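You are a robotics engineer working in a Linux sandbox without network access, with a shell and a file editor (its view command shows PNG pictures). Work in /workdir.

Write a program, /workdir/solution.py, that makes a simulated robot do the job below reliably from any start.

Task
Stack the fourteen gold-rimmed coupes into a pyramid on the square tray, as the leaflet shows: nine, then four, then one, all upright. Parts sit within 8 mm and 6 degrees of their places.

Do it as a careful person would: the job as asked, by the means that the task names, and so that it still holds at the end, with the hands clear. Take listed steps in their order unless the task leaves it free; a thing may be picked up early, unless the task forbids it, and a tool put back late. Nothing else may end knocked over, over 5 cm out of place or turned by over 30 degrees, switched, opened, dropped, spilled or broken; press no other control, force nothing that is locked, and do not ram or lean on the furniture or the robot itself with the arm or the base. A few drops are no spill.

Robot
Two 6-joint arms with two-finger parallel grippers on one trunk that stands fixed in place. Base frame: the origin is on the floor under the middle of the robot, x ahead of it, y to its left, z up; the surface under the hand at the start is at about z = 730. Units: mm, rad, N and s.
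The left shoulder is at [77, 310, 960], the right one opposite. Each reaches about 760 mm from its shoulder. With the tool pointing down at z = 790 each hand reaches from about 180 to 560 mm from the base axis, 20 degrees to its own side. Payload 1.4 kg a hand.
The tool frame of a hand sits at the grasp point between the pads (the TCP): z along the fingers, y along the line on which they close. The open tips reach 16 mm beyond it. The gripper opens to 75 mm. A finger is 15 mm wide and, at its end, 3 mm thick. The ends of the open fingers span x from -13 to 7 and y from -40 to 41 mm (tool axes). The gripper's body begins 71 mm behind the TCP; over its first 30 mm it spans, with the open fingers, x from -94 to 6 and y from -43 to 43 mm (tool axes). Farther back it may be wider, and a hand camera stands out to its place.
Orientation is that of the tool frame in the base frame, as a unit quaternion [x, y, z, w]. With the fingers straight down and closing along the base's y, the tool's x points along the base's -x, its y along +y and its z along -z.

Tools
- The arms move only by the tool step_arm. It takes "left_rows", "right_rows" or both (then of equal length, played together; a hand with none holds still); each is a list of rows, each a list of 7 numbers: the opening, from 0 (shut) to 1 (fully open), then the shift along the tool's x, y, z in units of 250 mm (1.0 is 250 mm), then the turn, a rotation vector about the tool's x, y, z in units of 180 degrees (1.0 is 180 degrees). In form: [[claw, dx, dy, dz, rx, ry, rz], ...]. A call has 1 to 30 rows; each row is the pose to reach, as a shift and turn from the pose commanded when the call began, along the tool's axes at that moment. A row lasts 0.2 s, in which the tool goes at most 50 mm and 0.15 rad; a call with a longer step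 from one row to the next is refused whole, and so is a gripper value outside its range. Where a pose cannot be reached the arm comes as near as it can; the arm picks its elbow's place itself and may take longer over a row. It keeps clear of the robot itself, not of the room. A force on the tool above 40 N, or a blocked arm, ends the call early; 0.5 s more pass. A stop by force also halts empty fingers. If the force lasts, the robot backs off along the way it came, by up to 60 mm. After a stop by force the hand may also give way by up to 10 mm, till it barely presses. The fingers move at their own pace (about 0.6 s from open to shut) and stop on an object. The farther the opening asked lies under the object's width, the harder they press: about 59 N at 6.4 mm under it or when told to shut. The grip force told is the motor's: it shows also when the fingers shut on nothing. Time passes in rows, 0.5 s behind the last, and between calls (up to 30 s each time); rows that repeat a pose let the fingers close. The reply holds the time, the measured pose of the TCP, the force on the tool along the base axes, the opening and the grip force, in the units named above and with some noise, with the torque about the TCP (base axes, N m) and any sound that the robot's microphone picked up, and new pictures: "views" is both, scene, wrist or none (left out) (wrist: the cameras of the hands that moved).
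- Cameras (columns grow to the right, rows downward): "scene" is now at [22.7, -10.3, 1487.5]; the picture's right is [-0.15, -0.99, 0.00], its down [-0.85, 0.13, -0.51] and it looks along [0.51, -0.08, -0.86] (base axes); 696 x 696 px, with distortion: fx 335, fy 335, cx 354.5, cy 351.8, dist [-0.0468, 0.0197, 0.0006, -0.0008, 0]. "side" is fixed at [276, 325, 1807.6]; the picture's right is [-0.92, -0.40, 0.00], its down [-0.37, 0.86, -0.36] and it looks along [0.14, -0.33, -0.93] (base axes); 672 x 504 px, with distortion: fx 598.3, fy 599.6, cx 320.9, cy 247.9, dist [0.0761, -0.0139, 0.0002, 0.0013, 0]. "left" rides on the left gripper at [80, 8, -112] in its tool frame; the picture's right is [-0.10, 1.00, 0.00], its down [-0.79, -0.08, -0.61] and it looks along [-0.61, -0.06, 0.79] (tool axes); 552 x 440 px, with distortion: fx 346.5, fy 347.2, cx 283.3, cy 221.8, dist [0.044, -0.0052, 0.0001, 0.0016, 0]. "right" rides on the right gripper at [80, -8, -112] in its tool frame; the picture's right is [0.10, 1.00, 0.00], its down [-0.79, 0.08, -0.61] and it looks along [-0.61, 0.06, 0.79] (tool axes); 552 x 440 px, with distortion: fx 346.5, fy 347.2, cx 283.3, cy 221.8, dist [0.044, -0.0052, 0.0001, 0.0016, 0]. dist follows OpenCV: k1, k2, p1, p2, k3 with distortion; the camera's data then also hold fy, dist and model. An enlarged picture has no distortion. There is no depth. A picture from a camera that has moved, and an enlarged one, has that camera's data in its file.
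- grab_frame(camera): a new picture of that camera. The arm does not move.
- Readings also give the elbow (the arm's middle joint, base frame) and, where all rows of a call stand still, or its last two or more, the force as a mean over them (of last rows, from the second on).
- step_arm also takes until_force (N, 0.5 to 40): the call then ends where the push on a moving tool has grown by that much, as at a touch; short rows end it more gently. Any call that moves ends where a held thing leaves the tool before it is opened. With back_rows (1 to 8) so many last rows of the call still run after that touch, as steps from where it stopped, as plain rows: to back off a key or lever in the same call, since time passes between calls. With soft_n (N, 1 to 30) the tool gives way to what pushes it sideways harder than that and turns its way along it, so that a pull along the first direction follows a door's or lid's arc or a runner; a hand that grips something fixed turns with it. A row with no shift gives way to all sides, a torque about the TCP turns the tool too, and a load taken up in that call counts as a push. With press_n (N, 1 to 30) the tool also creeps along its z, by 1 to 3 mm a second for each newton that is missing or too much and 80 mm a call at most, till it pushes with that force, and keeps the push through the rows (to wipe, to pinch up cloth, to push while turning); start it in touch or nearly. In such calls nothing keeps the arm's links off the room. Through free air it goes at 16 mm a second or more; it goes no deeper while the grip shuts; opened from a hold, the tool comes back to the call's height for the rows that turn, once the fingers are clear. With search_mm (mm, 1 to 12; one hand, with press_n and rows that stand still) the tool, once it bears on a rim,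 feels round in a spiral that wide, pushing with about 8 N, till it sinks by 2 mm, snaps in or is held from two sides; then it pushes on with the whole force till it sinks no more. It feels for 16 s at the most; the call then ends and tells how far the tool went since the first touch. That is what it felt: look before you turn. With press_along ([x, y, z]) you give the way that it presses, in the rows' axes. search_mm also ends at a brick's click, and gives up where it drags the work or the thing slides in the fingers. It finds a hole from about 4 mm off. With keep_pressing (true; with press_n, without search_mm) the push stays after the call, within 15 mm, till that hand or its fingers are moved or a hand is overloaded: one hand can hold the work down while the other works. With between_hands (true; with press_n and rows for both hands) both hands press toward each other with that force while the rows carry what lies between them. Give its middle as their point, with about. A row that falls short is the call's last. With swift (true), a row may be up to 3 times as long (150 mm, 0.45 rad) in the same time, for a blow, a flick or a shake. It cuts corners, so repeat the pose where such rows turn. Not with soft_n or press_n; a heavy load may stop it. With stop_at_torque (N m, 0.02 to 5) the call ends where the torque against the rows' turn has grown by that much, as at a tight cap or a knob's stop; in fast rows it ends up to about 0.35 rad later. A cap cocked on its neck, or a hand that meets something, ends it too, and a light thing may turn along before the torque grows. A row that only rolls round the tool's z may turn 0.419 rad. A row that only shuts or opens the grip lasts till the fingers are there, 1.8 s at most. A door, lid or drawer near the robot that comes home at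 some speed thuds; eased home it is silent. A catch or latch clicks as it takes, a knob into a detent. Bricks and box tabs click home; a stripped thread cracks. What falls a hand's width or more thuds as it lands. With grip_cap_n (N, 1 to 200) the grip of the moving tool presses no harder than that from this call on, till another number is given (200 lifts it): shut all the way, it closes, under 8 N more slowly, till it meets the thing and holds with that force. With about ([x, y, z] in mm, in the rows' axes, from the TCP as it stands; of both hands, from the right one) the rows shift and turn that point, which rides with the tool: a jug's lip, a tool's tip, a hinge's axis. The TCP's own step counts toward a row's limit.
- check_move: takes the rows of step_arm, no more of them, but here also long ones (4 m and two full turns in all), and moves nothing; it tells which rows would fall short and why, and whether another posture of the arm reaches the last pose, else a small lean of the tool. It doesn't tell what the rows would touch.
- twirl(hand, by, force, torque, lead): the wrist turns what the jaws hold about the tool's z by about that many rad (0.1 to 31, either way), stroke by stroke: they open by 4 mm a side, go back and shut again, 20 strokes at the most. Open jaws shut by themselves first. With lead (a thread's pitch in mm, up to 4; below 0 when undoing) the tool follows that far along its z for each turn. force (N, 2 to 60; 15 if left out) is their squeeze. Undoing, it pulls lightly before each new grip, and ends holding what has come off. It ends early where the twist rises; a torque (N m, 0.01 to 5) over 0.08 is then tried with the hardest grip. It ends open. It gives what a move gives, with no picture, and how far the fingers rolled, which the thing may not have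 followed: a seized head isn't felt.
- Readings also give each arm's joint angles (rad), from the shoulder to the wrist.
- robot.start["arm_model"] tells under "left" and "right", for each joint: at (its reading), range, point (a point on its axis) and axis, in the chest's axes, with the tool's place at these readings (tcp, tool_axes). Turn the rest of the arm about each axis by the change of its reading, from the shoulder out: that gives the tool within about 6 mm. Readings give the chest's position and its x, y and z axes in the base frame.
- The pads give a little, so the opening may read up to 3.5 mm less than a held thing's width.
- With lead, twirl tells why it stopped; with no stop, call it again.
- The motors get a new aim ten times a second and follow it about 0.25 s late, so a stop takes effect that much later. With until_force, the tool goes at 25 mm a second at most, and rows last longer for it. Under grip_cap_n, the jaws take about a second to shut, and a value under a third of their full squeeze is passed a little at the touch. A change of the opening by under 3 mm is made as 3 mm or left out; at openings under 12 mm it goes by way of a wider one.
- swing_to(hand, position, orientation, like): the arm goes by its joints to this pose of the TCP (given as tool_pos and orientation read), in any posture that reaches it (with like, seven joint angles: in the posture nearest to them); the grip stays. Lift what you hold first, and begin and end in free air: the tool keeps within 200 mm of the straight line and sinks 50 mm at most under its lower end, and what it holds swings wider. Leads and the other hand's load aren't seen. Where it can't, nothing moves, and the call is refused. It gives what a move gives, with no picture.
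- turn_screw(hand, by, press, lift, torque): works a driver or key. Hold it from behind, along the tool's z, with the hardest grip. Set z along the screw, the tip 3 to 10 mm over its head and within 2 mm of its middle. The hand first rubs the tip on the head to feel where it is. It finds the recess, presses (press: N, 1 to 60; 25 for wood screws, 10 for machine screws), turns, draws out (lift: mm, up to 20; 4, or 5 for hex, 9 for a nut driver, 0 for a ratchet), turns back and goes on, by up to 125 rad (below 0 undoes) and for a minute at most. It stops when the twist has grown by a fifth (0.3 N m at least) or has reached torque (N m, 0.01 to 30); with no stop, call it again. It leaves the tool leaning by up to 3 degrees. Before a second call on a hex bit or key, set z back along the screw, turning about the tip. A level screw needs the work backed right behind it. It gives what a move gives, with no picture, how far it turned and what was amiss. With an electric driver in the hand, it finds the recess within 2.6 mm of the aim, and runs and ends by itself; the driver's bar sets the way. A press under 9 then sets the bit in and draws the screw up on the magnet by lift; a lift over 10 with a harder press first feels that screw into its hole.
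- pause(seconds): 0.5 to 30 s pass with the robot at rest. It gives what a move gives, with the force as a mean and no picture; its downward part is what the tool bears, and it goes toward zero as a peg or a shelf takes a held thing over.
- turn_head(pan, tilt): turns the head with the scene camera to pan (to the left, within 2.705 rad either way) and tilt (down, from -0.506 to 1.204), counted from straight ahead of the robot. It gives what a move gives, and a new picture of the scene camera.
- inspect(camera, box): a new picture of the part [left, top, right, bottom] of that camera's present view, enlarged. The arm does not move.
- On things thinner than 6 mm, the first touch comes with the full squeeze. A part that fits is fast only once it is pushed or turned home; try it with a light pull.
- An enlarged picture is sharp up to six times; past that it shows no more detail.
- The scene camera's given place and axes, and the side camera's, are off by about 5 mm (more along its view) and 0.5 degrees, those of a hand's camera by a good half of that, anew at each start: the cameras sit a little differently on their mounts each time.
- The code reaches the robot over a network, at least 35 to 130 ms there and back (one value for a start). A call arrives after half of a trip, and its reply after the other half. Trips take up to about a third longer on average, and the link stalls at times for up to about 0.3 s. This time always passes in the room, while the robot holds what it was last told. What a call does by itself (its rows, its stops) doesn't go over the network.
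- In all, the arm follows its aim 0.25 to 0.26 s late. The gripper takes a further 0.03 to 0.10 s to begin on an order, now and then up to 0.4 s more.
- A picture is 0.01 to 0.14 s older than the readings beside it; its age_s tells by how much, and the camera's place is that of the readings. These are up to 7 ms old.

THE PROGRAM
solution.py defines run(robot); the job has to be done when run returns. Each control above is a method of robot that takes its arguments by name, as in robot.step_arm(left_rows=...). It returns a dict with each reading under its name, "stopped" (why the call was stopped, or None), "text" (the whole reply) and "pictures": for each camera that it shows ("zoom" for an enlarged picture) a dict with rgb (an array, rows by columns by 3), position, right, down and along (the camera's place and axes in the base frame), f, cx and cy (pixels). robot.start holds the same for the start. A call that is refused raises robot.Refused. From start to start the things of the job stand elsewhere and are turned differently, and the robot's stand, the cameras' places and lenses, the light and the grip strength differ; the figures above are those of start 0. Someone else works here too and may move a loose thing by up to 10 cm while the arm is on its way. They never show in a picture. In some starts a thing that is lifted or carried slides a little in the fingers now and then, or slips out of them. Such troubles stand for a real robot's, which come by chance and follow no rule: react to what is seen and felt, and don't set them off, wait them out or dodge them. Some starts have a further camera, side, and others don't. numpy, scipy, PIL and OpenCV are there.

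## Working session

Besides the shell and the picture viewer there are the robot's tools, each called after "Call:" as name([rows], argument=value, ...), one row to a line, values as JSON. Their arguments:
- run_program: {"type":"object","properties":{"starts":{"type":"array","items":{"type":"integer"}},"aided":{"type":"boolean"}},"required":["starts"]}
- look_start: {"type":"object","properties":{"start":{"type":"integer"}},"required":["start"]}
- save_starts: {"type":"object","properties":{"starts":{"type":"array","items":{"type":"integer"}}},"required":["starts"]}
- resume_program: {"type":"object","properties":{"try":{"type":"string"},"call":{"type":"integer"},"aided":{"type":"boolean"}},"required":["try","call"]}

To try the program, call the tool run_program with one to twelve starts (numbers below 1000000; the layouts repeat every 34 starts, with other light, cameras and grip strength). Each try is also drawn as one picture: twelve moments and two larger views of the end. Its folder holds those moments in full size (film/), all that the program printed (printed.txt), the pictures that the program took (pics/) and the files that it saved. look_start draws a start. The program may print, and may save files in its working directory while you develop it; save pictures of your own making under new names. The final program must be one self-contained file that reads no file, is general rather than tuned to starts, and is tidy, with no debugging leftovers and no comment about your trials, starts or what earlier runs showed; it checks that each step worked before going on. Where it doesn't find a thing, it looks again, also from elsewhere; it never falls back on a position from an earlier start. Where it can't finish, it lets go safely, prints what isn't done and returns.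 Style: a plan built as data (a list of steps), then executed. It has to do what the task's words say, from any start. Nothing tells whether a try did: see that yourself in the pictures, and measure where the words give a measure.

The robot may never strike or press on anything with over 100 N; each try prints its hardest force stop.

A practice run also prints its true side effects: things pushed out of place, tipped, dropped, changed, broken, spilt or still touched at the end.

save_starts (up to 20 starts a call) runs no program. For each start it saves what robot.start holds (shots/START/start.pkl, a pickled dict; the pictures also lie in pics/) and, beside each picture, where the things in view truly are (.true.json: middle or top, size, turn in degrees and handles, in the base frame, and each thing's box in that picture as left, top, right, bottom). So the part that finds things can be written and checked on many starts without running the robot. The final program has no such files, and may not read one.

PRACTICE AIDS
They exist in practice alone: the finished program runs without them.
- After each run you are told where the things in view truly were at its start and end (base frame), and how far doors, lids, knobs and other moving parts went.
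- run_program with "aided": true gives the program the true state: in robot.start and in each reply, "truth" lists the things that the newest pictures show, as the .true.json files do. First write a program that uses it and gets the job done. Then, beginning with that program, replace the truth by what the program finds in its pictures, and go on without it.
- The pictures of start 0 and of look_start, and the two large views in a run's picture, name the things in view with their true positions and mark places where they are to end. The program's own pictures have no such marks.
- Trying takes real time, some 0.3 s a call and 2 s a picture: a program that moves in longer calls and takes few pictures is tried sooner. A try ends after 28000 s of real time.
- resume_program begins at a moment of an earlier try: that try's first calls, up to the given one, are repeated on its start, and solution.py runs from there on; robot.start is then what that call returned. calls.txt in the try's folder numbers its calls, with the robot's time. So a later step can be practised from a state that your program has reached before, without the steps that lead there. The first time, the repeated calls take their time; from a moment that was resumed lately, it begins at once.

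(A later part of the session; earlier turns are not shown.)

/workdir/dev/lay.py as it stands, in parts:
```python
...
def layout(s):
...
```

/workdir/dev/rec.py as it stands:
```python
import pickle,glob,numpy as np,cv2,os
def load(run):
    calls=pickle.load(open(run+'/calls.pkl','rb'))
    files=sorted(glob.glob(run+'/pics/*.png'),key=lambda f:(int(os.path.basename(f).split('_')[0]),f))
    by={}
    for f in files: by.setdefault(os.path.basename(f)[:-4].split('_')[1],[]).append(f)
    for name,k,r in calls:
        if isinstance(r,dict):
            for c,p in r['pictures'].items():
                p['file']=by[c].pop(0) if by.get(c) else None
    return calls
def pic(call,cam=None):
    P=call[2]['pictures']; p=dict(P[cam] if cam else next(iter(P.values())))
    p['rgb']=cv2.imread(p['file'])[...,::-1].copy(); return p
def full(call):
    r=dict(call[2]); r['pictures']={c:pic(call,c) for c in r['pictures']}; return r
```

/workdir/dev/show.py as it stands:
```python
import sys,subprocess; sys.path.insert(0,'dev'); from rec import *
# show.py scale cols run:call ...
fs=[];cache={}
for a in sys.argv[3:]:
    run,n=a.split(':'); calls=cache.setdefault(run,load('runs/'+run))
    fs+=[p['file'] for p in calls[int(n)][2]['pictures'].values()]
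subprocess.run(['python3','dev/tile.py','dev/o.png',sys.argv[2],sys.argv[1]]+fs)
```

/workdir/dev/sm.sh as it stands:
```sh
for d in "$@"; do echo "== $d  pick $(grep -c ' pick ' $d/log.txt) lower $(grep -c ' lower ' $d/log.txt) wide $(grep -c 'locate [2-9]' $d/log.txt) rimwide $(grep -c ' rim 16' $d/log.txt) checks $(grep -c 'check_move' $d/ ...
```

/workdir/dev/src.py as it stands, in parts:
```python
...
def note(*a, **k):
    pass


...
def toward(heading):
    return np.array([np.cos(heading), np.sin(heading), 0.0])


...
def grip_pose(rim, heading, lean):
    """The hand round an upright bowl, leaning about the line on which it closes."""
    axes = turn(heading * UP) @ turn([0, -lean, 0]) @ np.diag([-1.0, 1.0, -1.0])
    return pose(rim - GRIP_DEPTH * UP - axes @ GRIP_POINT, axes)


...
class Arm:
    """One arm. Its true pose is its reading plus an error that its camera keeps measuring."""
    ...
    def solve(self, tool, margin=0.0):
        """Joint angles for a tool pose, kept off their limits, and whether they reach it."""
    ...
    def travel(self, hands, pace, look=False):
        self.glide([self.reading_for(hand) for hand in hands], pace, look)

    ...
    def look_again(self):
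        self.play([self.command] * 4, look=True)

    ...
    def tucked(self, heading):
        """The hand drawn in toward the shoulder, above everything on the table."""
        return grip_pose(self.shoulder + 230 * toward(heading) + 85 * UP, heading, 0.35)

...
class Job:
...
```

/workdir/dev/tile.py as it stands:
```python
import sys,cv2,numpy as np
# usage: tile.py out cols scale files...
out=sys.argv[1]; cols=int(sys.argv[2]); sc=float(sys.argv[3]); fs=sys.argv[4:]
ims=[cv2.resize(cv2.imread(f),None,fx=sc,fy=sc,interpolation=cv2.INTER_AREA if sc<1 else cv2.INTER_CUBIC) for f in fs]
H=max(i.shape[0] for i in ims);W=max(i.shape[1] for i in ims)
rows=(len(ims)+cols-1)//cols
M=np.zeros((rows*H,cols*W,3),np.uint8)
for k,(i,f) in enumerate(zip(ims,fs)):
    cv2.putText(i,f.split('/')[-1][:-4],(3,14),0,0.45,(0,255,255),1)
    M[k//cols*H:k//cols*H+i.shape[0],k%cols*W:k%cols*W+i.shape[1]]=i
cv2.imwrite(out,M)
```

```bash
cd /workdir && sh dev/sm.sh runs/011_start{0,1,2,3,19}; grep -n "CHOSE second layer, front left" runs/011_start18/log.txt | head -1; sed -n '/CHOSE second layer, front left/,$p' runs/011_start18/log.txt | grep -v "survey\|view_tray" | cut -c1-250 | head -70; ls runs/011_start18 runs/011_start18/film; cat runs/011_start0/printed.txt
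```

```text
== runs/011_start0  pick 51 lower 64 wide 3 rimwide 0 checks 14  left [-0.25 -2.25 -4.  ] 0.8  right [-4.75 -1.75  7.  ] 0.79 
[210 416s] NOLOCATE 0 0.0
[230 457s] NOLOCATE 0 0.0
== runs/011_start1  pick 49 lower 68 wide 3 rimwide 0 checks 14  left [-0.75 -1.   -1.5 ] 0.82  right [-0.25  1.25 -1.5 ] 0.8 
[175 356s] SLID [-9.53 -0.1  -7.58] [-11.89   0.08 -10.31] [ 0.04 -0.18 -0.02]
[273 556s] NOLOCATE 9 1.0
== runs/011_start2  pick 53 lower 63 wide 4 rimwide 0 checks 14  left [1.5  0.75 4.25] 0.82  right [ 1.5   1.25 -1.25] 0.79 
[237 470s] SLID [-8.66 -0.93 -6.99] [-10.64   0.04  -9.36] [ 0.05 -0.07 -0.02]
[276 547s] NOLOCATE 14 1.0
[296 586s] SLID [-8.91 -0.16 -6.95] [-11.39   0.13  -8.67] [-0.07 -0.08  0.03]
== runs/011_start3  pick 50 lower 73 wide 9 rimwide 7 checks 15  left [ 0.25 -2.25  1.25] 0.78  right [-2.25  2.75  0.25] 0.79 
[54 100s] TROUBLE set a coupe: back row, left the coupe is not where it was
[215 422s] SLID [-10.2   -0.37 -11.16] [-14.11   0.41  -7.79] [ 0.45 -2.35 -0.25]
[232 456s] NOLOCATE 0 0.0
[233 458s] NOLOCATE 0 0.0
[272 537s] NOLOCATE 0 0.0
[297 591s] SLID [-12.8    0.23  -8.76] [-10.86  -0.22 -11.05] [-0.14  0.32  0.08]
== runs/011_start19  pick 56 lower 77 wide 12 rimwide 4 checks 16  left [ 2.   -1.25  2.5 ] 0.8  right [2.25 3.   2.25] 0.79 
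[55 109s] TROUBLE set a coupe: back row, left the coupe is not where it was
[134 274s] NOLOCATE 0 0.0
[294 592s] NOLOCATE 0 0.0
[295 594s] SLID [-11.28  -0.32  -8.31] [ 3.9   0.12 18.04] [ 0.41 -0.95 -0.25]
[295 594s] NOLOCATE 21 1.0
[295 594s] TROUBLE deliver the coupe slid in the fingers 59.1
[297 598s] NOLOCATE 0 0.0
[298 600s] NOLOCATE 0 0.0
477:[255 484s] CHOSE second layer, front left left [692.91 206.22 823.67] [ 44.    -8.43 -27.54] 126.49 15.17 [[693.0, 206.0, 860.0], [561.0, 226.0, 860.0], [441.0, 90.0, 860.0], [441.0, 90.0, 945.0], [467.0, -35.0, 945.0]]
[255 484s] CHOSE second layer, front left left [692.91 206.22 823.67] [ 44.    -8.43 -27.54] 126.49 15.17 [[693.0, 206.0, 860.0], [561.0, 226.0, 860.0], [441.0, 90.0, 860.0], [441.0, 90.0, 945.0], [467.0, -35.0, 945.0]]
[256 491s]    locate 7 0 0.0 [0. 0. 0.] [0. 0. 0.]
[256 491s] NOLOCATE 0 0.0
[257 493s]    locate 1 68 0.94 [-5.47 -1.22  3.49] [-0.02 -0.38 -0.02]
[257 493s]    rim 1 0.96 [-0.39 -0.02  1.21] [ 0.09 -0.16 -0.09]
[257 493s]   pick 52.0 [ 5.24  1.39 -4.14] [ 0.4  -0.27 -0.39] [ 1.11 -0.18 -0.6 ]
[258 495s]    locate 1 68 0.94 [-3.29 -0.35  2.24] [ 0.05  0.07 -0.01]
[258 495s]    rim 1 0.97 [-0.27 -0.05  0.12] [ 0.03 -0.25 -0.03]
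[258 495s]   pick 32 [-0.97  0.39 -1.73] [ 0.2   0.81 -0.12] [ 1.38 -0.27 -0.5 ]
[259 497s]    locate 1 56 0.84 [0.47 0.9  1.99] [-0.04 -0.08 -0.01]
[259 497s]    rim 1 0.75 [ 0.53  0.05 -1.17] [-0.02  0.02  0.02]
[259 497s]   pick 0 [-3.97 -0.96 -2.98] [-0.35  0.15  0.15] [ 0.21 -0.04 -0.03]
[260 499s]    locate 7 28 0.44 [-0.42  4.31  0.34] [-0.79 -1.13 -0.01]
[260 499s] NOLOCATE 28 0.44
[261 500s]    locate 1 35 0.5 [-0.36  1.67  0.21] [ 0.03 -2.4  -0.  ]
[261 500s] NOLOCATE 35 0.5
[262 503s] TROUBLE set a coupe: second layer, front left the coupe is not where it was
[267 508s] TEXT check_move ['every row is in reach']
[267 508s] CHOSE second layer, front left left [692.91 206.21 823.67] [ 44.    -8.43 -27.53] 126.47 15.18 [[693.0, 206.0, 860.0], [562.0, 226.0, 860.0], [441.0, 90.0, 860.0], [441.0, 90.0, 945.0], [467.0, -35.0, 945.0]]
[268 516s]    locate 7 0 0.0 [0. 0. 0.] [0. 0. 0.]
[268 516s] NOLOCATE 0 0.0
[269 517s]    locate 1 68 0.94 [-6.12 -0.65  1.29] [-0.07  0.05 -0.02]
[269 517s] NOLOCATE 68 0.94
[270 520s] TROUBLE set a coupe: second layer, front left the coupe is not where it was
[275 526s] TEXT check_move ['every row is in reach']
[275 526s] CHOSE second layer, front left left [692.92 206.22 823.67] [ 44.    -8.43 -27.53] 126.48 15.15 [[693.0, 206.0, 860.0], [562.0, 226.0, 860.0], [441.0, 90.0, 860.0], [441.0, 90.0, 945.0], [467.0, -35.0, 945.0]]
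[276 533s]    locate 7 4 0.06 [ 3.65 -0.81  4.75] [-0.    0.03  0.  ]
[276 533s] NOLOCATE 4 0.06
[277 535s]    locate 1 67 0.93 [-4.1  -1.06  1.67] [-0.   -0.12 -0.  ]
[277 535s]    rim 1 0.96 [-0.36 -0.    0.95] [ 0.05 -0.15 -0.04]
[277 535s]   pick 52.0 [4.4  3.79 2.34] [ 0.39 -0.56 -0.15] [ 0.91 -0.14 -0.44]
[278 537s]    locate 1 68 0.94 [-2.64 -0.57  1.8 ] [ 0.    0.28 -0.02]
[278 537s]    rim 1 0.97 [-0.26 -0.08  0.42] [ 0.03 -0.33 -0.02]
[278 537s]   pick 32 [-0.04 -0.35 -7.83] [ 0.18  0.7  -0.28] [ 1.37 -0.28 -0.56]
[279 538s]    locate 1 68 0.94 [-2.16  0.66  1.01] [ 0.02  0.13 -0.02]
[279 538s]    rim 1 0.94 [ 0.03 -0.04 -0.22] [ 0.01 -0.23 -0.01]
[279 538s]   pick 32 [ 0.02 -0.74  0.6 ] [-0.19  0.37  0.2 ] [ 1.19 -0.29 -0.42]
[280 540s]    locate 1 52 0.79 [0.83 0.51 1.74] [-0.11 -0.04 -0.  ]
[280 540s]    rim 1 0.71 [ 0.46  0.01 -0.97] [-0.03 -0.01  0.03]
[280 540s]   pick 0 [-2.88 -1.34  0.42] [-0.32 -0.28  0.15] [ 0.19 -0.13 -0.03]
[281 542s]    locate 1 44 0.61 [-0.04  0.46 -0.23] [-0.3  -2.44 -0.  ]
[281 542s] NOLOCATE 44 0.61
[282 544s]    locate 1 48 0.67 [-0.03 -0.21  0.15] [-0.38 -2.46  0.  ]
[282 544s] NOLOCATE 48 0.67
[283 546s] TROUBLE set a coupe: second layer, front left the coupe is not where it was
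[288 552s] TEXT check_move ['every row is in reach']
[288 552s] CHOSE second layer, front left left [692.91 206.21 823.67] [ 44.    -8.43 -27.54] 126.51 15.18 [[693.0, 206.0, 860.0], [562.0, 226.0, 860.0], [441.0, 90.0, 860.0], [441.0, 90.0, 945.0], [467.0, -35.0, 945.0]]
[289 559s]    locate 7 0 0.0 [0. 0. 0.] [0. 0. 0.]
[289 559s] NOLOCATE 0 0.0
[290 561s]    locate 1 69 0.96 [-4.1  -0.81  2.77] [-0.05 -0.16 -0.01]
[290 561s]    rim 1 0.97 [-0.51 -0.04  1.14] [ 0.01 -0.18 -0.01]
[290 561s]   pick 52.0 [ 5.49  3.14 11.92] [-0.25 -1.59 -0.18] [ 1.12 -0.21 -0.5 ]
[291 563s]    locate 1 68 0.94 [-2.5  -0.59  0.08] [-0.02  0.41 -0.  ]
[291 563s]    rim 1 0.97 [-0.04  0.01 -0.02] [-0.   -0.33  0.  ]
[291 563s]   pick 32 [-0.84  1.4  -9.91] [0.15 1.45 0.03] [ 1.14 -0.2  -0.45]
[292 565s]    locate 1 68 0.94 [-2.2   1.34  0.77] [ 0.05  0.08 -0.04]
[292 565s]    rim 1 0.96 [-0.15 -0.08  0.17] [ 0.02 -0.23 -0.02]
[292 565s]   pick 32 [-0.92 -1.88 -0.16] [ 0.01  0.52 -0.21] [ 1.35 -0.31 -0.47]
[293 567s]    locate 1 58 0.91 [0.51 0.07 1.17] [-0.14  0.09  0.  ]
[293 567s]    rim 1 0.82 [ 1.04  0.04 -1.77] [-0.01  0.03  0.01]
[293 567s]   pick 0 [-3.81 -2.5  -3.35] [ 0.33 -0.21  0.17] [-0.6   0.02  0.08]
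[294 569s]    locate 1 49 0.73 [1.1  1.57 0.84] [-0.04  0.03 -0.01]
[294 569s]    rim 16 0.71 [-4.21 -0.18  4.9 ] [-0.01 -0.33  0.01]
[294 569s]   pick 0 [ 5.23 -1.45  0.14] [ 0.03 -0.22  0.18] [ 5.73 -1.12 -0.54]
[295 571s]    locate 1 52 0.8 [-0.52  1.26  0.2 ] [-0.14 -0.17 -0.03]
[295 571s]    rim 1 0.71 [ 2.38  0.14 -2.76] [-0.06 -0.08  0.06]
[295 571s]   pick 0 [-4.72 -0.56 -1.31] [ 0.26  0.28 -0.11] [ 2.15 -0.45 -0.23]
[296 573s]    locate 1 37 0.58 [0.55 1.86 0.5 ] [-0.08 -0.21 -0.  ]
[296 573s]    rim 16 0.83 [-13.3    0.4   12.33] [ 0.01  1.74 -0.01]
[297 576s] TROUBLE set a coupe: second layer, front left the coupe has been moved
runs/011_start18:
calls.pkl
calls.txt
film
film.png
log.txt
pics
printed.txt
solution.py

runs/011_start18/film:
00_0s.png
01_14s.png
02_52s.png
03_75s.png
04_104s.png
05_134s.png
06_193s.png
07_247s.png
08_306s.png
09_381s.png
10_527s.png
11_615s.png
The pyramid stands.
real 632 cpu 38
```

View /workdir/runs/011_start0/film.png

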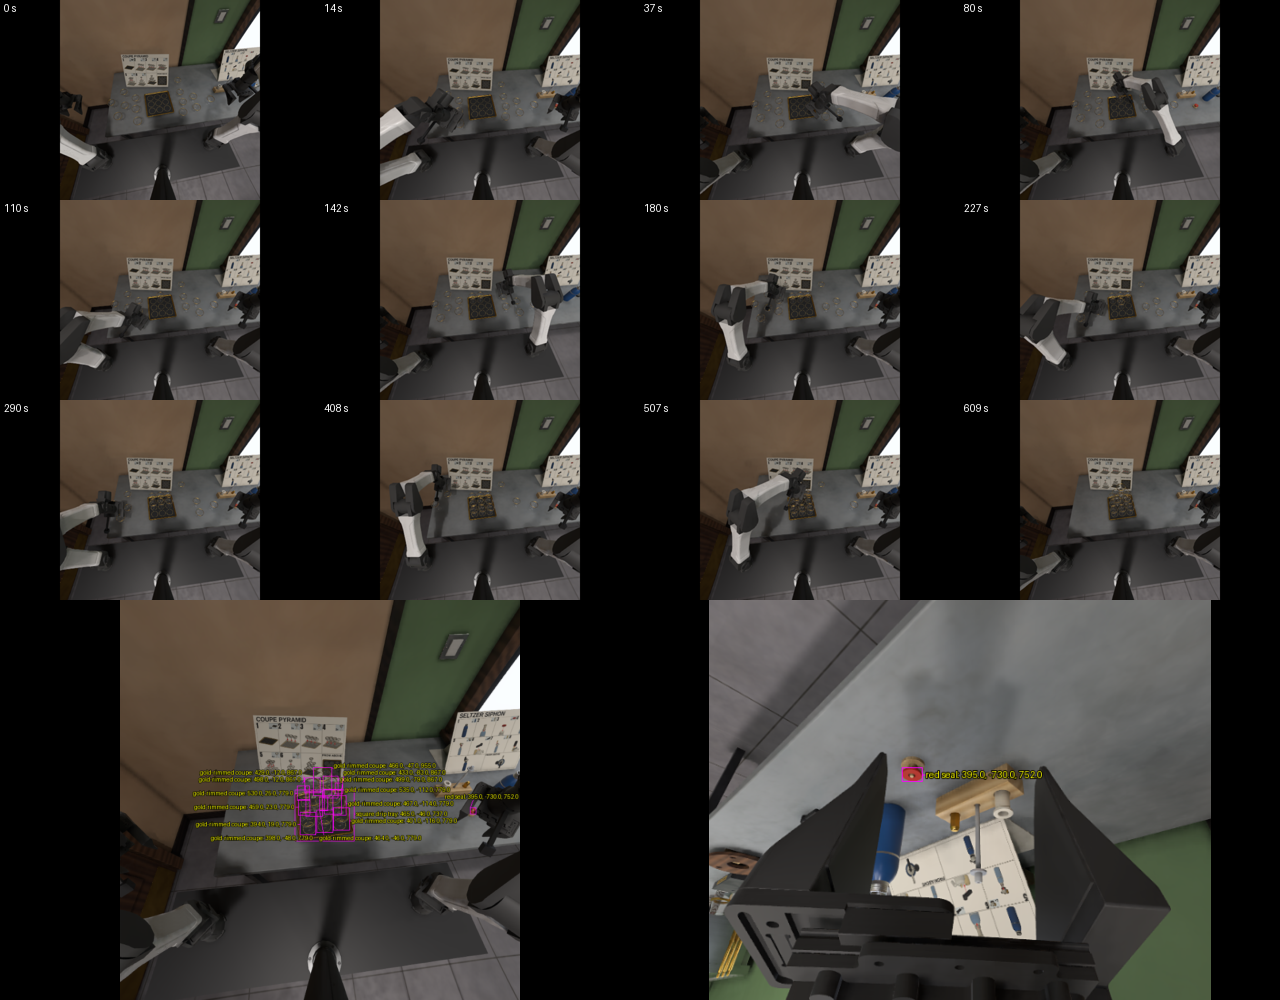

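```bash
cd /workdir && python3 dev/show.py 0.7 3 011_start18:{256,257,258,259,260,296}; python3 - <<'E'
import sys; sys.path.insert(0,'dev')
from rec import *
c=load('runs/011_start18')
for k in (256,257,258,259,260,261,268,269,302,303,304,305,306,307,308,309,310,311,312,313,314,315,316):
    n,a,r=c[k]
    if n=='step_arm': print(k,len(a.get('left_rows',[])),r['clock'],r['left_tool_pos'],r['left_joint angles'],r['left_ft_force'],r['stopped'],[p.get('age_s') for p in r['pictures'].values()])
E
tail -22 runs/011_start18/log.txt | cut -c1-250
```

```text
256 27 491.2 [690.6, 204.7, 852.6] [0.157, 1.187, 0.0, 0.6, 0.656, 1.597, -0.009] [6.8, -1.5, 1.3] None [0.038]
257 4 492.6 [688.5, 205.1, 849.0] [0.157, 1.187, 0.0, 0.611, 0.656, 1.597, -0.009] [6.6, -0.1, 1.2] None [0.026]
258 8 494.8 [696.5, 205.0, 825.7] [0.157, 1.23, 0.0, 0.627, 0.578, 1.599, -0.017] [-0.4, -0.8, 1.1] None [0.019]
259 9 497.2 [696.6, 204.8, 794.9] [0.159, 1.278, 0.0, 0.649, 0.52, 1.6, -0.024] [0.6, 0.8, 0.7] None [0.02]
260 6 499.1 [691.6, 205.3, 787.4] [0.157, 1.257, 0.0, 0.717, 0.48, 1.597, -0.023] [-0.5, -0.2, -0.2] None [0.034]
261 4 500.5 [691.6, 205.3, 787.4] [0.157, 1.257, 0.0, 0.717, 0.48, 1.597, -0.023] [-0.2, -0.3, -0.1] None [0.023]
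268 28 515.7 [687.9, 204.5, 837.0] [0.159, 1.248, 0.0, 0.524, 0.709, 1.597, -0.01] [8.7, -1.7, 1.0] None [0.048]
269 4 517.2 [688.7, 204.2, 835.2] [0.159, 1.246, 0.0, 0.532, 0.698, 1.597, -0.01] [8.1, -1.2, 0.8] None [0.047]
303 28 588.6 [686.2, 201.4, 827.2] [0.166, 1.281, 0.0, 0.489, 0.73, 1.602, -0.012] [7.7, -1.0, -0.2] None [0.02]
304 4 590.0 [689.7, 200.9, 827.8] [0.166, 1.285, 0.0, 0.487, 0.714, 1.602, -0.012] [9.9, -1.4, -0.6] None [0.028]
305 9 592.3 [694.0, 199.9, 904.4] [0.166, 1.255, 0.0, 0.276, 0.876, 1.6, -0.012] [-2.0, 1.1, 1.5] None []
306 27 598.3 [211.7, 446.3, 979.7] [-0.719, -0.291, 0.0, 2.059, 1.133, 1.644, 0.045] [-0.5, -1.2, -0.5] None []
311 28 605.7 [683.2, 203.9, 820.9] [0.162, 1.265, 0.0, 0.539, 0.705, 1.602, -0.016] [3.2, -0.3, 0.2] None [0.039]
312 9 608.1 [685.4, 204.8, 897.5] [0.161, 1.194, 0.0, 0.407, 0.845, 1.6, -0.017] [5.5, -0.6, 1.5] None []
313 27 614.2 [211.9, 445.0, 980.8] [-0.714, -0.29, 0.0, 2.056, 1.141, 1.646, 0.051] [-1.2, -2.1, -2.1] None []
[295 571s]    rim 1 0.71 [ 2.38  0.14 -2.76] [-0.06 -0.08  0.06]
[295 571s]   pick 0 [-4.72 -0.56 -1.31] [ 0.26  0.28 -0.11] [ 2.15 -0.45 -0.23]
[296 573s]    locate 1 37 0.58 [0.55 1.86 0.5 ] [-0.08 -0.21 -0.  ]
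[296 573s]    rim 16 0.83 [-13.3    0.4   12.33] [ 0.01  1.74 -0.01]
[297 576s] TROUBLE set a coupe: second layer, front left the coupe has been moved
[299 581s] view_tray 0.42 [0.   0.02]
[301 581s] survey loose 3 placed [(2.8, 0.8, 0.6, 0.85), (0.8, 2.5, 0.5, 0.82), (0.7, -0.8, 0.7, 0.79), (-0.6, 0.2, 0.5, 0.99), (-0.4, 3.3, 0.1, 1.0), (-1.4, -1.5, 0.3, 0.88), (-1.4, 1.6, 0.1, 0.99), (-2.8, 3.6, 0.2, 1.0), (-1.3, -2.7, 0.3, 0.92), (1
[302 581s] TEXT check_move ['every row is in reach']
[302 581s] CHOSE second layer, front left left [692.92 206.21 823.67] [ 44.    -8.43 -27.53] 126.49 15.18 [[693.0, 206.0, 860.0], [562.0, 226.0, 860.0], [441.0, 90.0, 860.0], [441.0, 90.0, 945.0], [467.0, -35.0, 945.0]]
[303 589s]    locate 7 0 0.0 [0. 0. 0.] [0. 0. 0.]
[303 589s] NOLOCATE 0 0.0
[304 590s]    locate 7 0 0.0 [0. 0. 0.] [0. 0. 0.]
[304 590s] NOLOCATE 0 0.0
[305 592s] TEXT step_arm ['left hand out of reach, approached as far as the arm can: row 8 (row 8: the arm is stretched; short by 5.0 mm and 0.0 rad)']
[305 592s] TROUBLE set a coupe: second layer, front left the left arm stopped: it fell short
[307 598s] view_tray 0.42 [ 0.   -0.01]
[309 598s] survey loose 3 placed [(2.8, 0.8, 0.6, 0.85), (0.8, 2.5, 0.5, 0.82), (0.7, -0.8, 0.7, 0.79), (-0.5, 0.2, 0.4, 0.99), (-0.5, 3.4, 0.1, 1.0), (-1.4, -1.5, 0.3, 0.89), (-1.3, 1.6, 0.1, 0.99), (-2.8, 3.6, 0.1, 1.0), (-1.3, -2.7, 0.3, 0.92), (1
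[310 598s] TEXT check_move ['every row is in reach']
[310 598s] CHOSE second layer, front left left [692.92 206.21 823.67] [ 44.    -8.43 -27.54] 126.5 15.18 [[693.0, 206.0, 860.0], [562.0, 226.0, 860.0], [441.0, 90.0, 860.0], [441.0, 90.0, 945.0], [467.0, -35.0, 945.0]]
[312 608s] TROUBLE set a coupe: second layer, front left the left arm stopped: it fell short
[314 614s] view_tray 0.42 [-0.07  0.02]
[316 614s] survey loose 3 placed [(2.8, 0.8, 0.6, 0.85), (0.8, 2.5, 0.5, 0.82), (0.7, -0.8, 0.7, 0.79), (-0.6, 0.2, 0.5, 0.99), (-0.5, 3.4, 0.1, 1.0), (-1.4, -1.5, 0.3, 0.88), (-1.4, 1.6, 0.1, 1.0), (-2.8, 3.6, 0.1, 1.0), (-1.3, -2.7, 0.3, 0.92), (1.
```

View /workdir/dev/o.png

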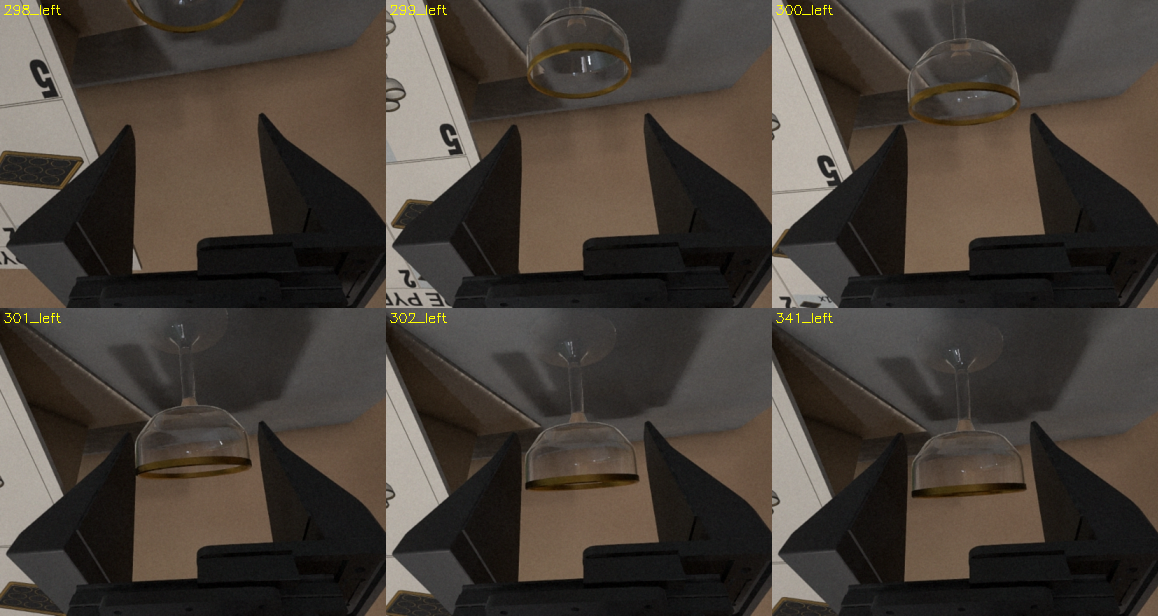

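```bash
cd /workdir && cat dev/src.py > solution.py && cat >> solution.py <<'E'

def run(robot):
    job = Job(robot); arm = job.arms['left']
    for r, lean, z in ((640, 44, 880), (600, 44, 880), (640, 60, 880)):
        h = np.radians(-8.4)
        P = grip_pose(np.r_[(arm.shoulder + r*toward(h))[:2], z], h, np.radians(lean))
        try: arm.travel([arm.tucked(h), P], 42, look=True)
        except Trouble as e: note(e)
        note('CMD', P[:3,3], arm.solve(P)[0].round(3).tolist(), arm.reading[:3,3], arm.angles.tolist())
        for k in range(7):
            q = robot.grab_frame(camera='left')
            note(q.get('clock'), q.get('left_tool_pos'), q.get('left_joint angles'), q.get('left_ft_force'), q['pictures']['left'].get('age_s'), q['pictures']['left']['position'])
        arm.look_again()
        note('END', arm.reading[:3,3], arm.angles.tolist())
        arm.travel([arm.tucked(h)], 42)
E
cat dev/wrap.py >> solution.py
```

```text
(no output)
```

Call:
resume_program(try="011_start18", call=251, aided=true)

```text
start 18: the program crashed; ended at 484 s after 0 calls; force stops 0; side effects: none; picture: runs/012_start18/film.png
truly, at the start (base frame, mm): square drip tray middle [497.0, -70.0, 737.0], turned -88.0 degrees; gold-rimmed coupe middle [391.0, 135.0, 774.0], turned -90.0 degrees; gold-rimmed coupe middle [496.0, 116.0, 774.0], turned -101.0 degrees; gold-rimmed coupe middle [583.0, 137.0, 774.0], turned -86.0 degrees; gold-rimmed coupe middle [373.0, 236.0, 774.0], turned -83.0 degrees; gold-rimmed coupe middle [479.0, 222.0, 774.0], turned -62.0 degrees; gold-rimmed coupe middle [688.0, 205.0, 774.0], turned -58.0 degrees; gold-rimmed coupe middle [530.0, 342.0, 774.0], turned -101.0 degrees; gold-rimmed coupe middle [370.0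, -257.0, 774.0], turned -106.0 degrees; gold-rimmed coupe middle [494.0, -268.0, 774.0], turned -101.0 degrees; gold-rimmed coupe middle [585.0, -269.0, 774.0], turned -91.0 degrees; gold-rimmed coupe middle [367.0, -361.0, 774.0], turned -71.0 degrees; gold-rimmed coupe middle [477.0, -362.0, 774.0], turned -84.0 degrees; gold-rimmed coupe middle [631.0, -377.0, 774.0], turned -99.0 degrees; gold-rimmed coupe middle [566.0, -467.0, 774.0], turned -78.0 degrees; red seal middle [445.0, -730.0, 752.0], turned -90.0 degrees
truly, at the end (base frame, mm): square drip tray middle [497.0, -70.0, 737.0], turned -88.0 degrees; gold-rimmed coupe middle [496.0, -70.0, 779.0], turned -92.0 degrees; gold-rimmed coupe middle [561.0, 1.0, 779.0], turned -130.0 degrees; gold-rimmed coupe middle [493.0, -1.0, 779.0], turned -112.0 degrees; gold-rimmed coupe middle [425.0, -3.0, 779.0], turned -114.0 degrees; gold-rimmed coupe middle [429.0, -71.0, 779.0], turned -67.0 degrees; gold-rimmed coupe middle [688.0, 205.0, 774.0], turned -58.0 degrees; gold-rimmed coupe middle [530.0, -35.0, 867.0], turned -141.0 degrees; gold-rimmed coupe middle [497.0, -138.0, 779.0], turned -67.0 degrees; gold-rimmed coupe middle [565.0, -67.0, 779.0], turned -72.0 degrees; gold-rimmed coupe middle [566.0, -134.0, 779.0], turned -32.0 degrees; gold-rimmed coupe middle [367.0, -361.0, 774.0], turned -71.0 degrees; gold-rimmed coupe middle [432.0, -142.0, 779.0], turned -31.0 degrees; gold-rimmed coupe middle [532.0, -102.0, 867.0], turned -27.0 degrees; gold-rimmed coupe middle [566.0, -467.0, 774.0], turned -78.0 degrees; red seal middle [445.0, -730.0, 752.0], turned -90.0 degrees
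real 0 cpu 1
Traceback (most recent call last):
  File "solution.py", line 1165, in run
    _run(rec)
    ~~~~^^^^^
  File "solution.py", line 1123, in run
    job = Job(robot); arm = job.arms['left']
  File "solution.py", line 874, in __init__
    self.arms = {side: Arm(robot, side) for side in ("left", "right")}
                       ~~~^^^^^^^^^^^^^
  File "solution.py", line 525, in __init__
    self.camera = inv(self.reading) @ View(start["pictures"][side]).pose
                                           ~~~~~~~~~~~~~~~~~^^^^^^
KeyError: 'left'
```

```bash
cd /workdir && sed -i 's/((640, 44, 880), (600, 44, 880), (640, 60, 880))/((638, 44, 895), (600, 44, 895), (640, 60, 940))/' solution.py
```

```text
(no output)
```

Call:
run_program(starts=[18], aided=true)

```text
start 18: the program ran to its end; ended at 28 s after 30 calls; force stops 0; side effects: none; picture: runs/013_start18/film.png
truly, at the start (base frame, mm): square drip tray middle [497.0, -70.0, 737.0], turned -88.0 degrees; gold-rimmed coupe middle [391.0, 135.0, 774.0], turned -90.0 degrees; gold-rimmed coupe middle [496.0, 116.0, 774.0], turned -101.0 degrees; gold-rimmed coupe middle [583.0, 137.0, 774.0], turned -86.0 degrees; gold-rimmed coupe middle [373.0, 236.0, 774.0], turned -83.0 degrees; gold-rimmed coupe middle [479.0, 222.0, 774.0], turned -62.0 degrees; gold-rimmed coupe middle [688.0, 205.0, 774.0], turned -58.0 degrees; gold-rimmed coupe middle [530.0, 342.0, 774.0], turned -101.0 degrees; gold-rimmed coupe middle [370.0, -257.0, 774.0], turned -106.0 degrees; gold-rimmed coupe middle [494.0, -268.0, 774.0], turned -101.0 degrees; gold-rimmed coupe middle [585.0, -269.0, 774.0], turned -91.0 degrees; gold-rimmed coupe middle [367.0, -361.0, 774.0], turned -71.0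 degrees; gold-rimmed coupe middle [477.0, -362.0, 774.0], turned -84.0 degrees; gold-rimmed coupe middle [631.0, -377.0, 774.0], turned -99.0 degrees; gold-rimmed coupe middle [566.0, -467.0, 774.0], turned -78.0 degrees; red seal middle [445.0, -730.0, 752.0], turned -90.0 degrees
truly, at the end (base frame, mm): square drip tray middle [497.0, -70.0, 737.0], turned -88.0 degrees; gold-rimmed coupe middle [391.0, 135.0, 774.0], turned -90.0 degrees; gold-rimmed coupe middle [496.0, 116.0, 774.0], turned -101.0 degrees; gold-rimmed coupe middle [583.0, 137.0, 774.0], turned -86.0 degrees; gold-rimmed coupe middle [373.0, 236.0, 774.0], turned -83.0 degrees; gold-rimmed coupe middle [479.0, 222.0, 774.0], turned -62.0 degrees; gold-rimmed coupe middle [688.0, 205.0, 774.0], turned -58.0 degrees; gold-rimmed coupe middle [530.0, 342.0, 774.0], turned -101.0 degrees; gold-rimmed coupe middle [370.0, -257.0, 774.0], turned -106.0 degrees; gold-rimmed coupe middle [494.0, -268.0, 774.0], turned -101.0 degrees; gold-rimmed coupe middle [585.0, -269.0, 774.0], turned -91.0 degrees; gold-rimmed coupe middle [367.0, -361.0, 774.0], turned -71.0 degrees; gold-rimmed coupe middle [477.0, -362.0, 774.0], turned -84.0 degrees; gold-rimmed coupe middle [631.0, -377.0, 774.0], turned -99.0 degrees; gold-rimmed coupe middle [566.0, -467.0, 774.0], turned -78.0 degrees; red seal middle [445.0, -730.0, 752.0], turned -90.0 degrees
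real 24 cpu 1
```

```bash
cd /workdir && cat runs/013_start18/log.txt | cut -c1-200; python3 dev/show.py 0.3 9 013_start18:{1,2,3,4,5,6,7,8,9,11,12,13,14,15,16,17,18,19,21,22,23,24,25,26,27,28,29}
```

```text
[1 5s] CMD [688.1  207.26 881.63] [0.146, 1.037, 0.811, 0.526, 1.571, 0.0] [690.5 205.8 892.4] [0.148, 1.033, 0.782, 0.543, 1.569, 0.0]
[2 5s] TEXT grab_frame ['taken']
[2 5s] None None None None 0.03 [557.9 233.3 914.2]
[3 5s] TEXT grab_frame ['taken']
[3 5s] None None None None 0.05 [557.9 233.3 914.2]
[4 5s] TEXT grab_frame ['taken']
[4 5s] None None None None 0.04 [557.9 233.3 914.2]
[5 5s] TEXT grab_frame ['taken']
[5 5s] None None None None 0.02 [557.9 233.3 914.1]
[6 5s] TEXT grab_frame ['taken']
[6 5s] None None None None 0.02 [557.9 233.3 914.1]
[7 5s] TEXT grab_frame ['taken']
[7 5s] None None None None 0.03 [557.9 233.3 914.1]
[8 5s] TEXT grab_frame ['taken']
[8 5s] None None None None 0.03 [557.9 233.3 914.1]
[9 7s] END [690.1 205.9 891.4] [0.148, 1.033, 0.784, 0.543, 1.569, 0.0]
[11 14s] CMD [650.51 212.81 881.63] [0.146, 0.829, 1.195, 0.349, 1.571, 0.0] [646.7 212.2 882.4] [0.148, 0.822, 1.199, 0.361, 1.573, 0.003]
[12 14s] TEXT grab_frame ['taken']
[12 14s] None None None None 0.02 [515.1 239.1 907.8]
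[13 14s] TEXT grab_frame ['taken']
[13 14s] None None None None 0.02 [515.1 239.1 907.8]
[14 14s] TEXT grab_frame ['taken']
[14 14s] None None None None 0.02 [515.1 239.1 907.8]
[15 14s] TEXT grab_frame ['taken']
[15 14s] None None None None 0.03 [515.1 239.1 907.8]
[16 14s] TEXT grab_frame ['taken']
[16 14s] None None None None 0.03 [515.1 239.1 907.8]
[17 14s] TEXT grab_frame ['taken']
[17 14s] None None None None 0.03 [515.1 239.1 907.8]
[18 14s] TEXT grab_frame ['taken']
[18 14s] None None None None 0.04 [515.1 239.1 907.8]
[19 16s] END [646.7 212.3 882.4] [0.148, 0.822, 1.199, 0.361, 1.573, 0.003]
[21 23s] CMD [692.21 206.65 926.  ] [0.146, 0.792, 1.263, 0.039, 1.571, 0.0] [688.3 206.3 926.9] [0.147, 0.78, 1.272, 0.051, 1.569, 0.003]
[22 23s] TEXT grab_frame ['taken']
[22 23s] None None None None 0.03 [554.7 234.1 914.3]
[23 23s] TEXT grab_frame ['taken']
[23 23s] None None None None 0.04 [554.7 234.1 914.3]
[24 23s] TEXT grab_frame ['taken']
[24 23s] None None None None 0.04 [554.7 234.1 914.3]
[25 23s] TEXT grab_frame ['taken']
[25 23s] None None None None 0.03 [554.7 234.1 914.3]
[26 23s] TEXT grab_frame ['taken']
[26 23s] None None None None 0.04 [554.7 234.1 914.3]
[27 23s] TEXT grab_frame ['taken']
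[27 23s] None None None None 0.05 [554.7 234.1 914.3]
[28 23s] TEXT grab_frame ['taken']
[28 23s] None None None None 0.02 [554.7 234.1 914.3]
[29 25s] END [688.4 206.3 927. ] [0.147, 0.78, 1.272, 0.051, 1.569, 0.003]
```

View /workdir/dev/o.png

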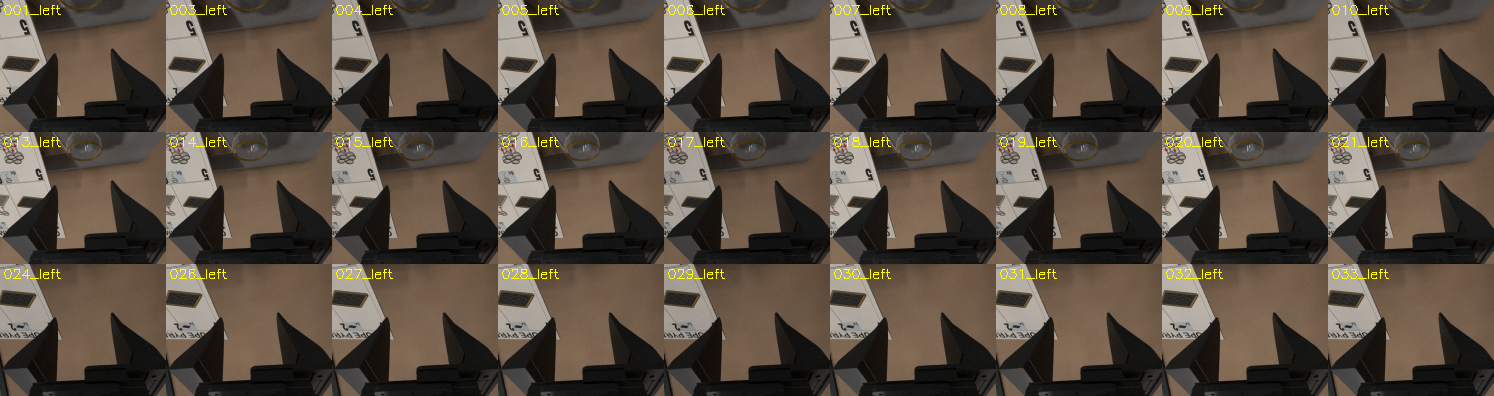

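```bash
cd /workdir && python3 - <<'E'
import sys,pickle; sys.path.insert(0,'dev')
from src import *; from lay import layout
np.set_printoptions(precision=2,suppress=True,linewidth=200)
class R: start=pickle.load(open('shots/0/start.pkl','rb'))
a=Arm(R,'left'); print(a.limits.tolist())
out=[]
for s in range(34):
    tray,P,th=layout(s); c=tray['centre']
    r=[norm(p[:2]-[60,300*np.sign(p[1]-c[1])]) for p in P]
    out.append((int(max(r)),s))
print(sorted(out)[::-1])
for lean in (25,30,35,40,44,50,55,60,65):
    print(lean,[ (r,[round(float(a.solve(grip_pose(np.array([60+r,300,z]),0,np.radians(lean)))[0][2]),2) for z in (810,865)]) for r in (520,560,600,640,680,720)])
E
for s in 0 1 2 3 18 19; do grep -A1 CHOSE runs/011_start$s/log.txt | grep -v "^--" | paste - - | awk -F'[][]' '{split($4,p," "); split($6,l," "); y=p[2]>0?300:-300; r=sqrt((p[1]-60)^2+(p[2]-y)^2); if (r>490) print int(r), l[1], $(NF-4), $(NF-3), $(NF-1)}'; done
```

```text
[[-2.58309, 3.01942], [-1.53589, 2.05949], [0.03491, 3.05433], [-1.53589, 1.53589], [0.03491, 3.10669], [-2.05949, 2.05949]]
[(635, 18), (607, 20), (583, 0), (577, 10), (573, 27), (572, 7), (568, 25), (565, 16), (565, 3), (561, 30), (559, 32), (552, 23), (551, 13), (549, 9), (547, 29), (540, 12), (538, 26), (532, 8), (532, 6), (530, 31), (529, 14), (526, 17), (525, 28), (524, 15), (521, 4), (519, 33), (518, 1), (510, 21), (506, 5), (501, 22), (487, 19), (475, 24), (467, 11), (456, 2)]
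25 [(520, [1.35, 1.25]), (560, [1.01, 0.88]), (600, [0.24, 0.2]), (640, [0.03, 0.68]), (680, [0.69, 0.57]), (720, [0.59, 0.53])]
30 [(520, [1.49, 1.41]), (560, [1.2, 1.1]), (600, [0.79, 0.6]), (640, [0.03, 0.53]), (680, [0.22, 0.62]), (720, [0.63, 0.53])]
35 [(520, [1.62, 1.55]), (560, [1.36, 1.28]), (600, [1.02, 0.92]), (640, [0.24, 0.03]), (680, [0.03, 0.67]), (720, [0.68, 0.57])]
40 [(520, [1.74, 1.67]), (560, [1.49, 1.43]), (600, [1.2, 1.12]), (640, [0.78, 0.64]), (680, [0.03, 0.58]), (720, [0.57, 0.61])]
44 [(520, [1.82, 1.76]), (560, [1.59, 1.53]), (600, [1.32, 1.25]), (640, [0.96, 0.88]), (680, [0.42, 0.12]), (720, [0.03, 0.65])]
50 [(520, [1.93, 1.89]), (560, [1.71, 1.67]), (600, [1.47, 1.42]), (640, [1.16, 1.11]), (680, [0.71, 0.61]), (720, [0.03, 0.71])]
55 [(520, [2.01, 1.98]), (560, [1.8, 1.77]), (600, [1.57, 1.54]), (640, [1.29, 1.26]), (680, [0.92, 0.87]), (720, [0.31, 0.13])]
60 [(520, [2.08, 2.06]), (560, [1.88, 1.86]), (600, [1.65, 1.64]), (640, [1.4, 1.38]), (680, [1.07, 1.04]), (720, [0.49, 0.4])]
65 [(520, [2.14, 2.13]), (560, [1.94, 1.94]), (600, [1.72, 1.72]), (640, [1.48, 1.47]), (680, [1.18, 1.17]), (720, [0.73, 0.72])]
506 25.     locate 1 70 0.97  -1.13 -0.3   2.17 -0.32 -0.75 -0.01
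573 25.     locate 1 70 0.97  -2.25  0.76  1.13  0.37 -0.84  0.01
507 25.     locate 1 118 0.95  -0.5   0.12  2.61  0.08 -0.32  0.32
520 30.     locate 1 117 0.96  -1.22 -0.96  1.53 -0.01 -0.3   0.  
566 25.     locate 1 69 0.96  -1.23 -0.02  1.3   0.42 -0.72  0.01
530 25.     locate 1 156 0.99  -0.19  0.55  0.89  0.09 -0.01 -0.04
552 30.     locate 1 162 0.98  -1.72 -2.03  1.85 -0.16 -0.26 -0.02
579 25.     locate 1 91 0.98  -0.62 -0.07  0.27  0.14 -0.61 -0.15
639 44.     locate 7 0 0.0  0. 0. 0. 0. 0. 0.
639 44.     locate 7 0 0.0  0. 0. 0. 0. 0. 0.
639 44.     locate 7 4 0.06   3.65 -0.81  4.75 -0.    0.03  0.  
639 44.     locate 7 0 0.0  0. 0. 0. 0. 0. 0.
639 44.     locate 7 0 0.0  0. 0. 0. 0. 0. 0.
639 44. 467.0, -35.0, 945.0  312 608s
```

```bash
cd /workdir && python3 dev/show.py 0.5 4 011_start18:{268,269,276,277,289,303,304,311}; python3 - <<'E'
import sys; sys.path.insert(0,'dev')
from rec import *
np.set_printoptions(precision=3,suppress=True,linewidth=200)
c=load('runs/011_start18')
for k in (256,257,268,269,276,277,289,290,303,304,311):
    n,a,r=c[k]
    print(k,r['clock'],r['left_tool_pos'],r['left_joint angles'],r['left_ft_force'],r['left_wrist_torque'],r['left_elbow'],r['pictures']['left']['along'])
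print((np.array(c[256][1]['left_rows'])*[1,250,250,250,180,180,180])[-9:])
E
```

```text
256 491.2 [690.6, 204.7, 852.6] [0.157, 1.187, 0.0, 0.6, 0.656, 1.597, -0.009] [6.8, -1.5, 1.3] [0.03, 0.1, 0.02] [321.1, 258.1, 1058.9] [ 0.957 -0.196 -0.215]
257 492.6 [688.5, 205.1, 849.0] [0.157, 1.187, 0.0, 0.611, 0.656, 1.597, -0.009] [6.6, -0.1, 1.2] [0.02, 0.11, 0.01] [320.9, 258.9, 1059.1] [ 0.955 -0.196 -0.225]
268 515.7 [687.9, 204.5, 837.0] [0.159, 1.248, 0.0, 0.524, 0.709, 1.597, -0.01] [8.7, -1.7, 1.0] [-0.01, 0.14, 0.02] [327.0, 257.0, 1043.9] [ 0.948 -0.197 -0.251]
269 517.2 [688.7, 204.2, 835.2] [0.159, 1.246, 0.0, 0.532, 0.698, 1.597, -0.01] [8.1, -1.2, 0.8] [-0.01, 0.12, 0.03] [327.0, 257.0, 1043.9] [ 0.949 -0.197 -0.248]
276 533.2 [690.5, 202.6, 845.4] [0.161, 1.21, 0.0, 0.583, 0.66, 1.595, -0.01] [7.4, -2.4, 1.8] [0.01, 0.09, 0.03] [323.0, 256.8, 1053.9] [ 0.954 -0.201 -0.223]
277 534.7 [689.6, 202.3, 842.8] [0.161, 1.211, 0.0, 0.585, 0.661, 1.595, -0.01] [7.2, -1.9, 0.7] [0.01, 0.09, 0.04] [323.8, 257.0, 1052.8] [ 0.953 -0.201 -0.229]
289 559.3 [686.4, 203.9, 828.7] [0.161, 1.271, 0.0, 0.504, 0.721, 1.602, -0.016] [0.0, 0.5, 0.3] [0.02, 0.06, 0.01] [329.0, 256.1, 1037.8] [ 0.943 -0.198 -0.266]
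290 560.8 [689.7, 202.9, 831.7] [0.162, 1.269, 0.0, 0.503, 0.707, 1.602, -0.014] [9.5, -2.2, -0.2] [0.05, 0.08, 0.02] [329.0, 256.1, 1037.8] [ 0.947 -0.199 -0.251]
303 588.6 [686.2, 201.4, 827.2] [0.166, 1.281, 0.0, 0.489, 0.73, 1.602, -0.012] [7.7, -1.0, -0.2] [-0.03, 0.07, 0.03] [328.9, 255.2, 1035.0] [ 0.943 -0.199 -0.268]
304 590.0 [689.7, 200.9, 827.8] [0.166, 1.285, 0.0, 0.487, 0.714, 1.602, -0.012] [9.9, -1.4, -0.6] [0.05, 0.1, -0.01] [328.9, 255.2, 1035.0] [ 0.946 -0.2   -0.254]
311 605.7 [683.2, 203.9, 820.9] [0.162, 1.265, 0.0, 0.539, 0.705, 1.602, -0.016] [3.2, -0.3, 0.2] [-0.01, 0.04, -0.02] [328.0, 255.8, 1038.9] [ 0.939 -0.199 -0.28 ]
[[   1.     -50.469 -381.874   86.612   21.009  -15.62    49.716]
 [   1.     -69.748 -414.069  103.878   22.005  -17.782   49.264]
 [   1.     -88.517 -445.413  120.687   22.97   -19.886   48.809]
 [   1.    -103.85  -471.018  134.418   23.756  -21.604   48.427]
 [   1.    -116.076 -491.434  145.367   24.38   -22.974   48.116]
 [   1.    -122.626 -502.372  151.233   24.714  -23.707   47.947]
 [   1.    -126.992 -509.664  155.144   24.936  -24.196   47.833]
 [   1.    -129.176 -513.31   157.099   25.047  -24.441   47.776]
 [   1.    -129.176 -513.31   157.099   25.047  -24.441   47.776]]
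```

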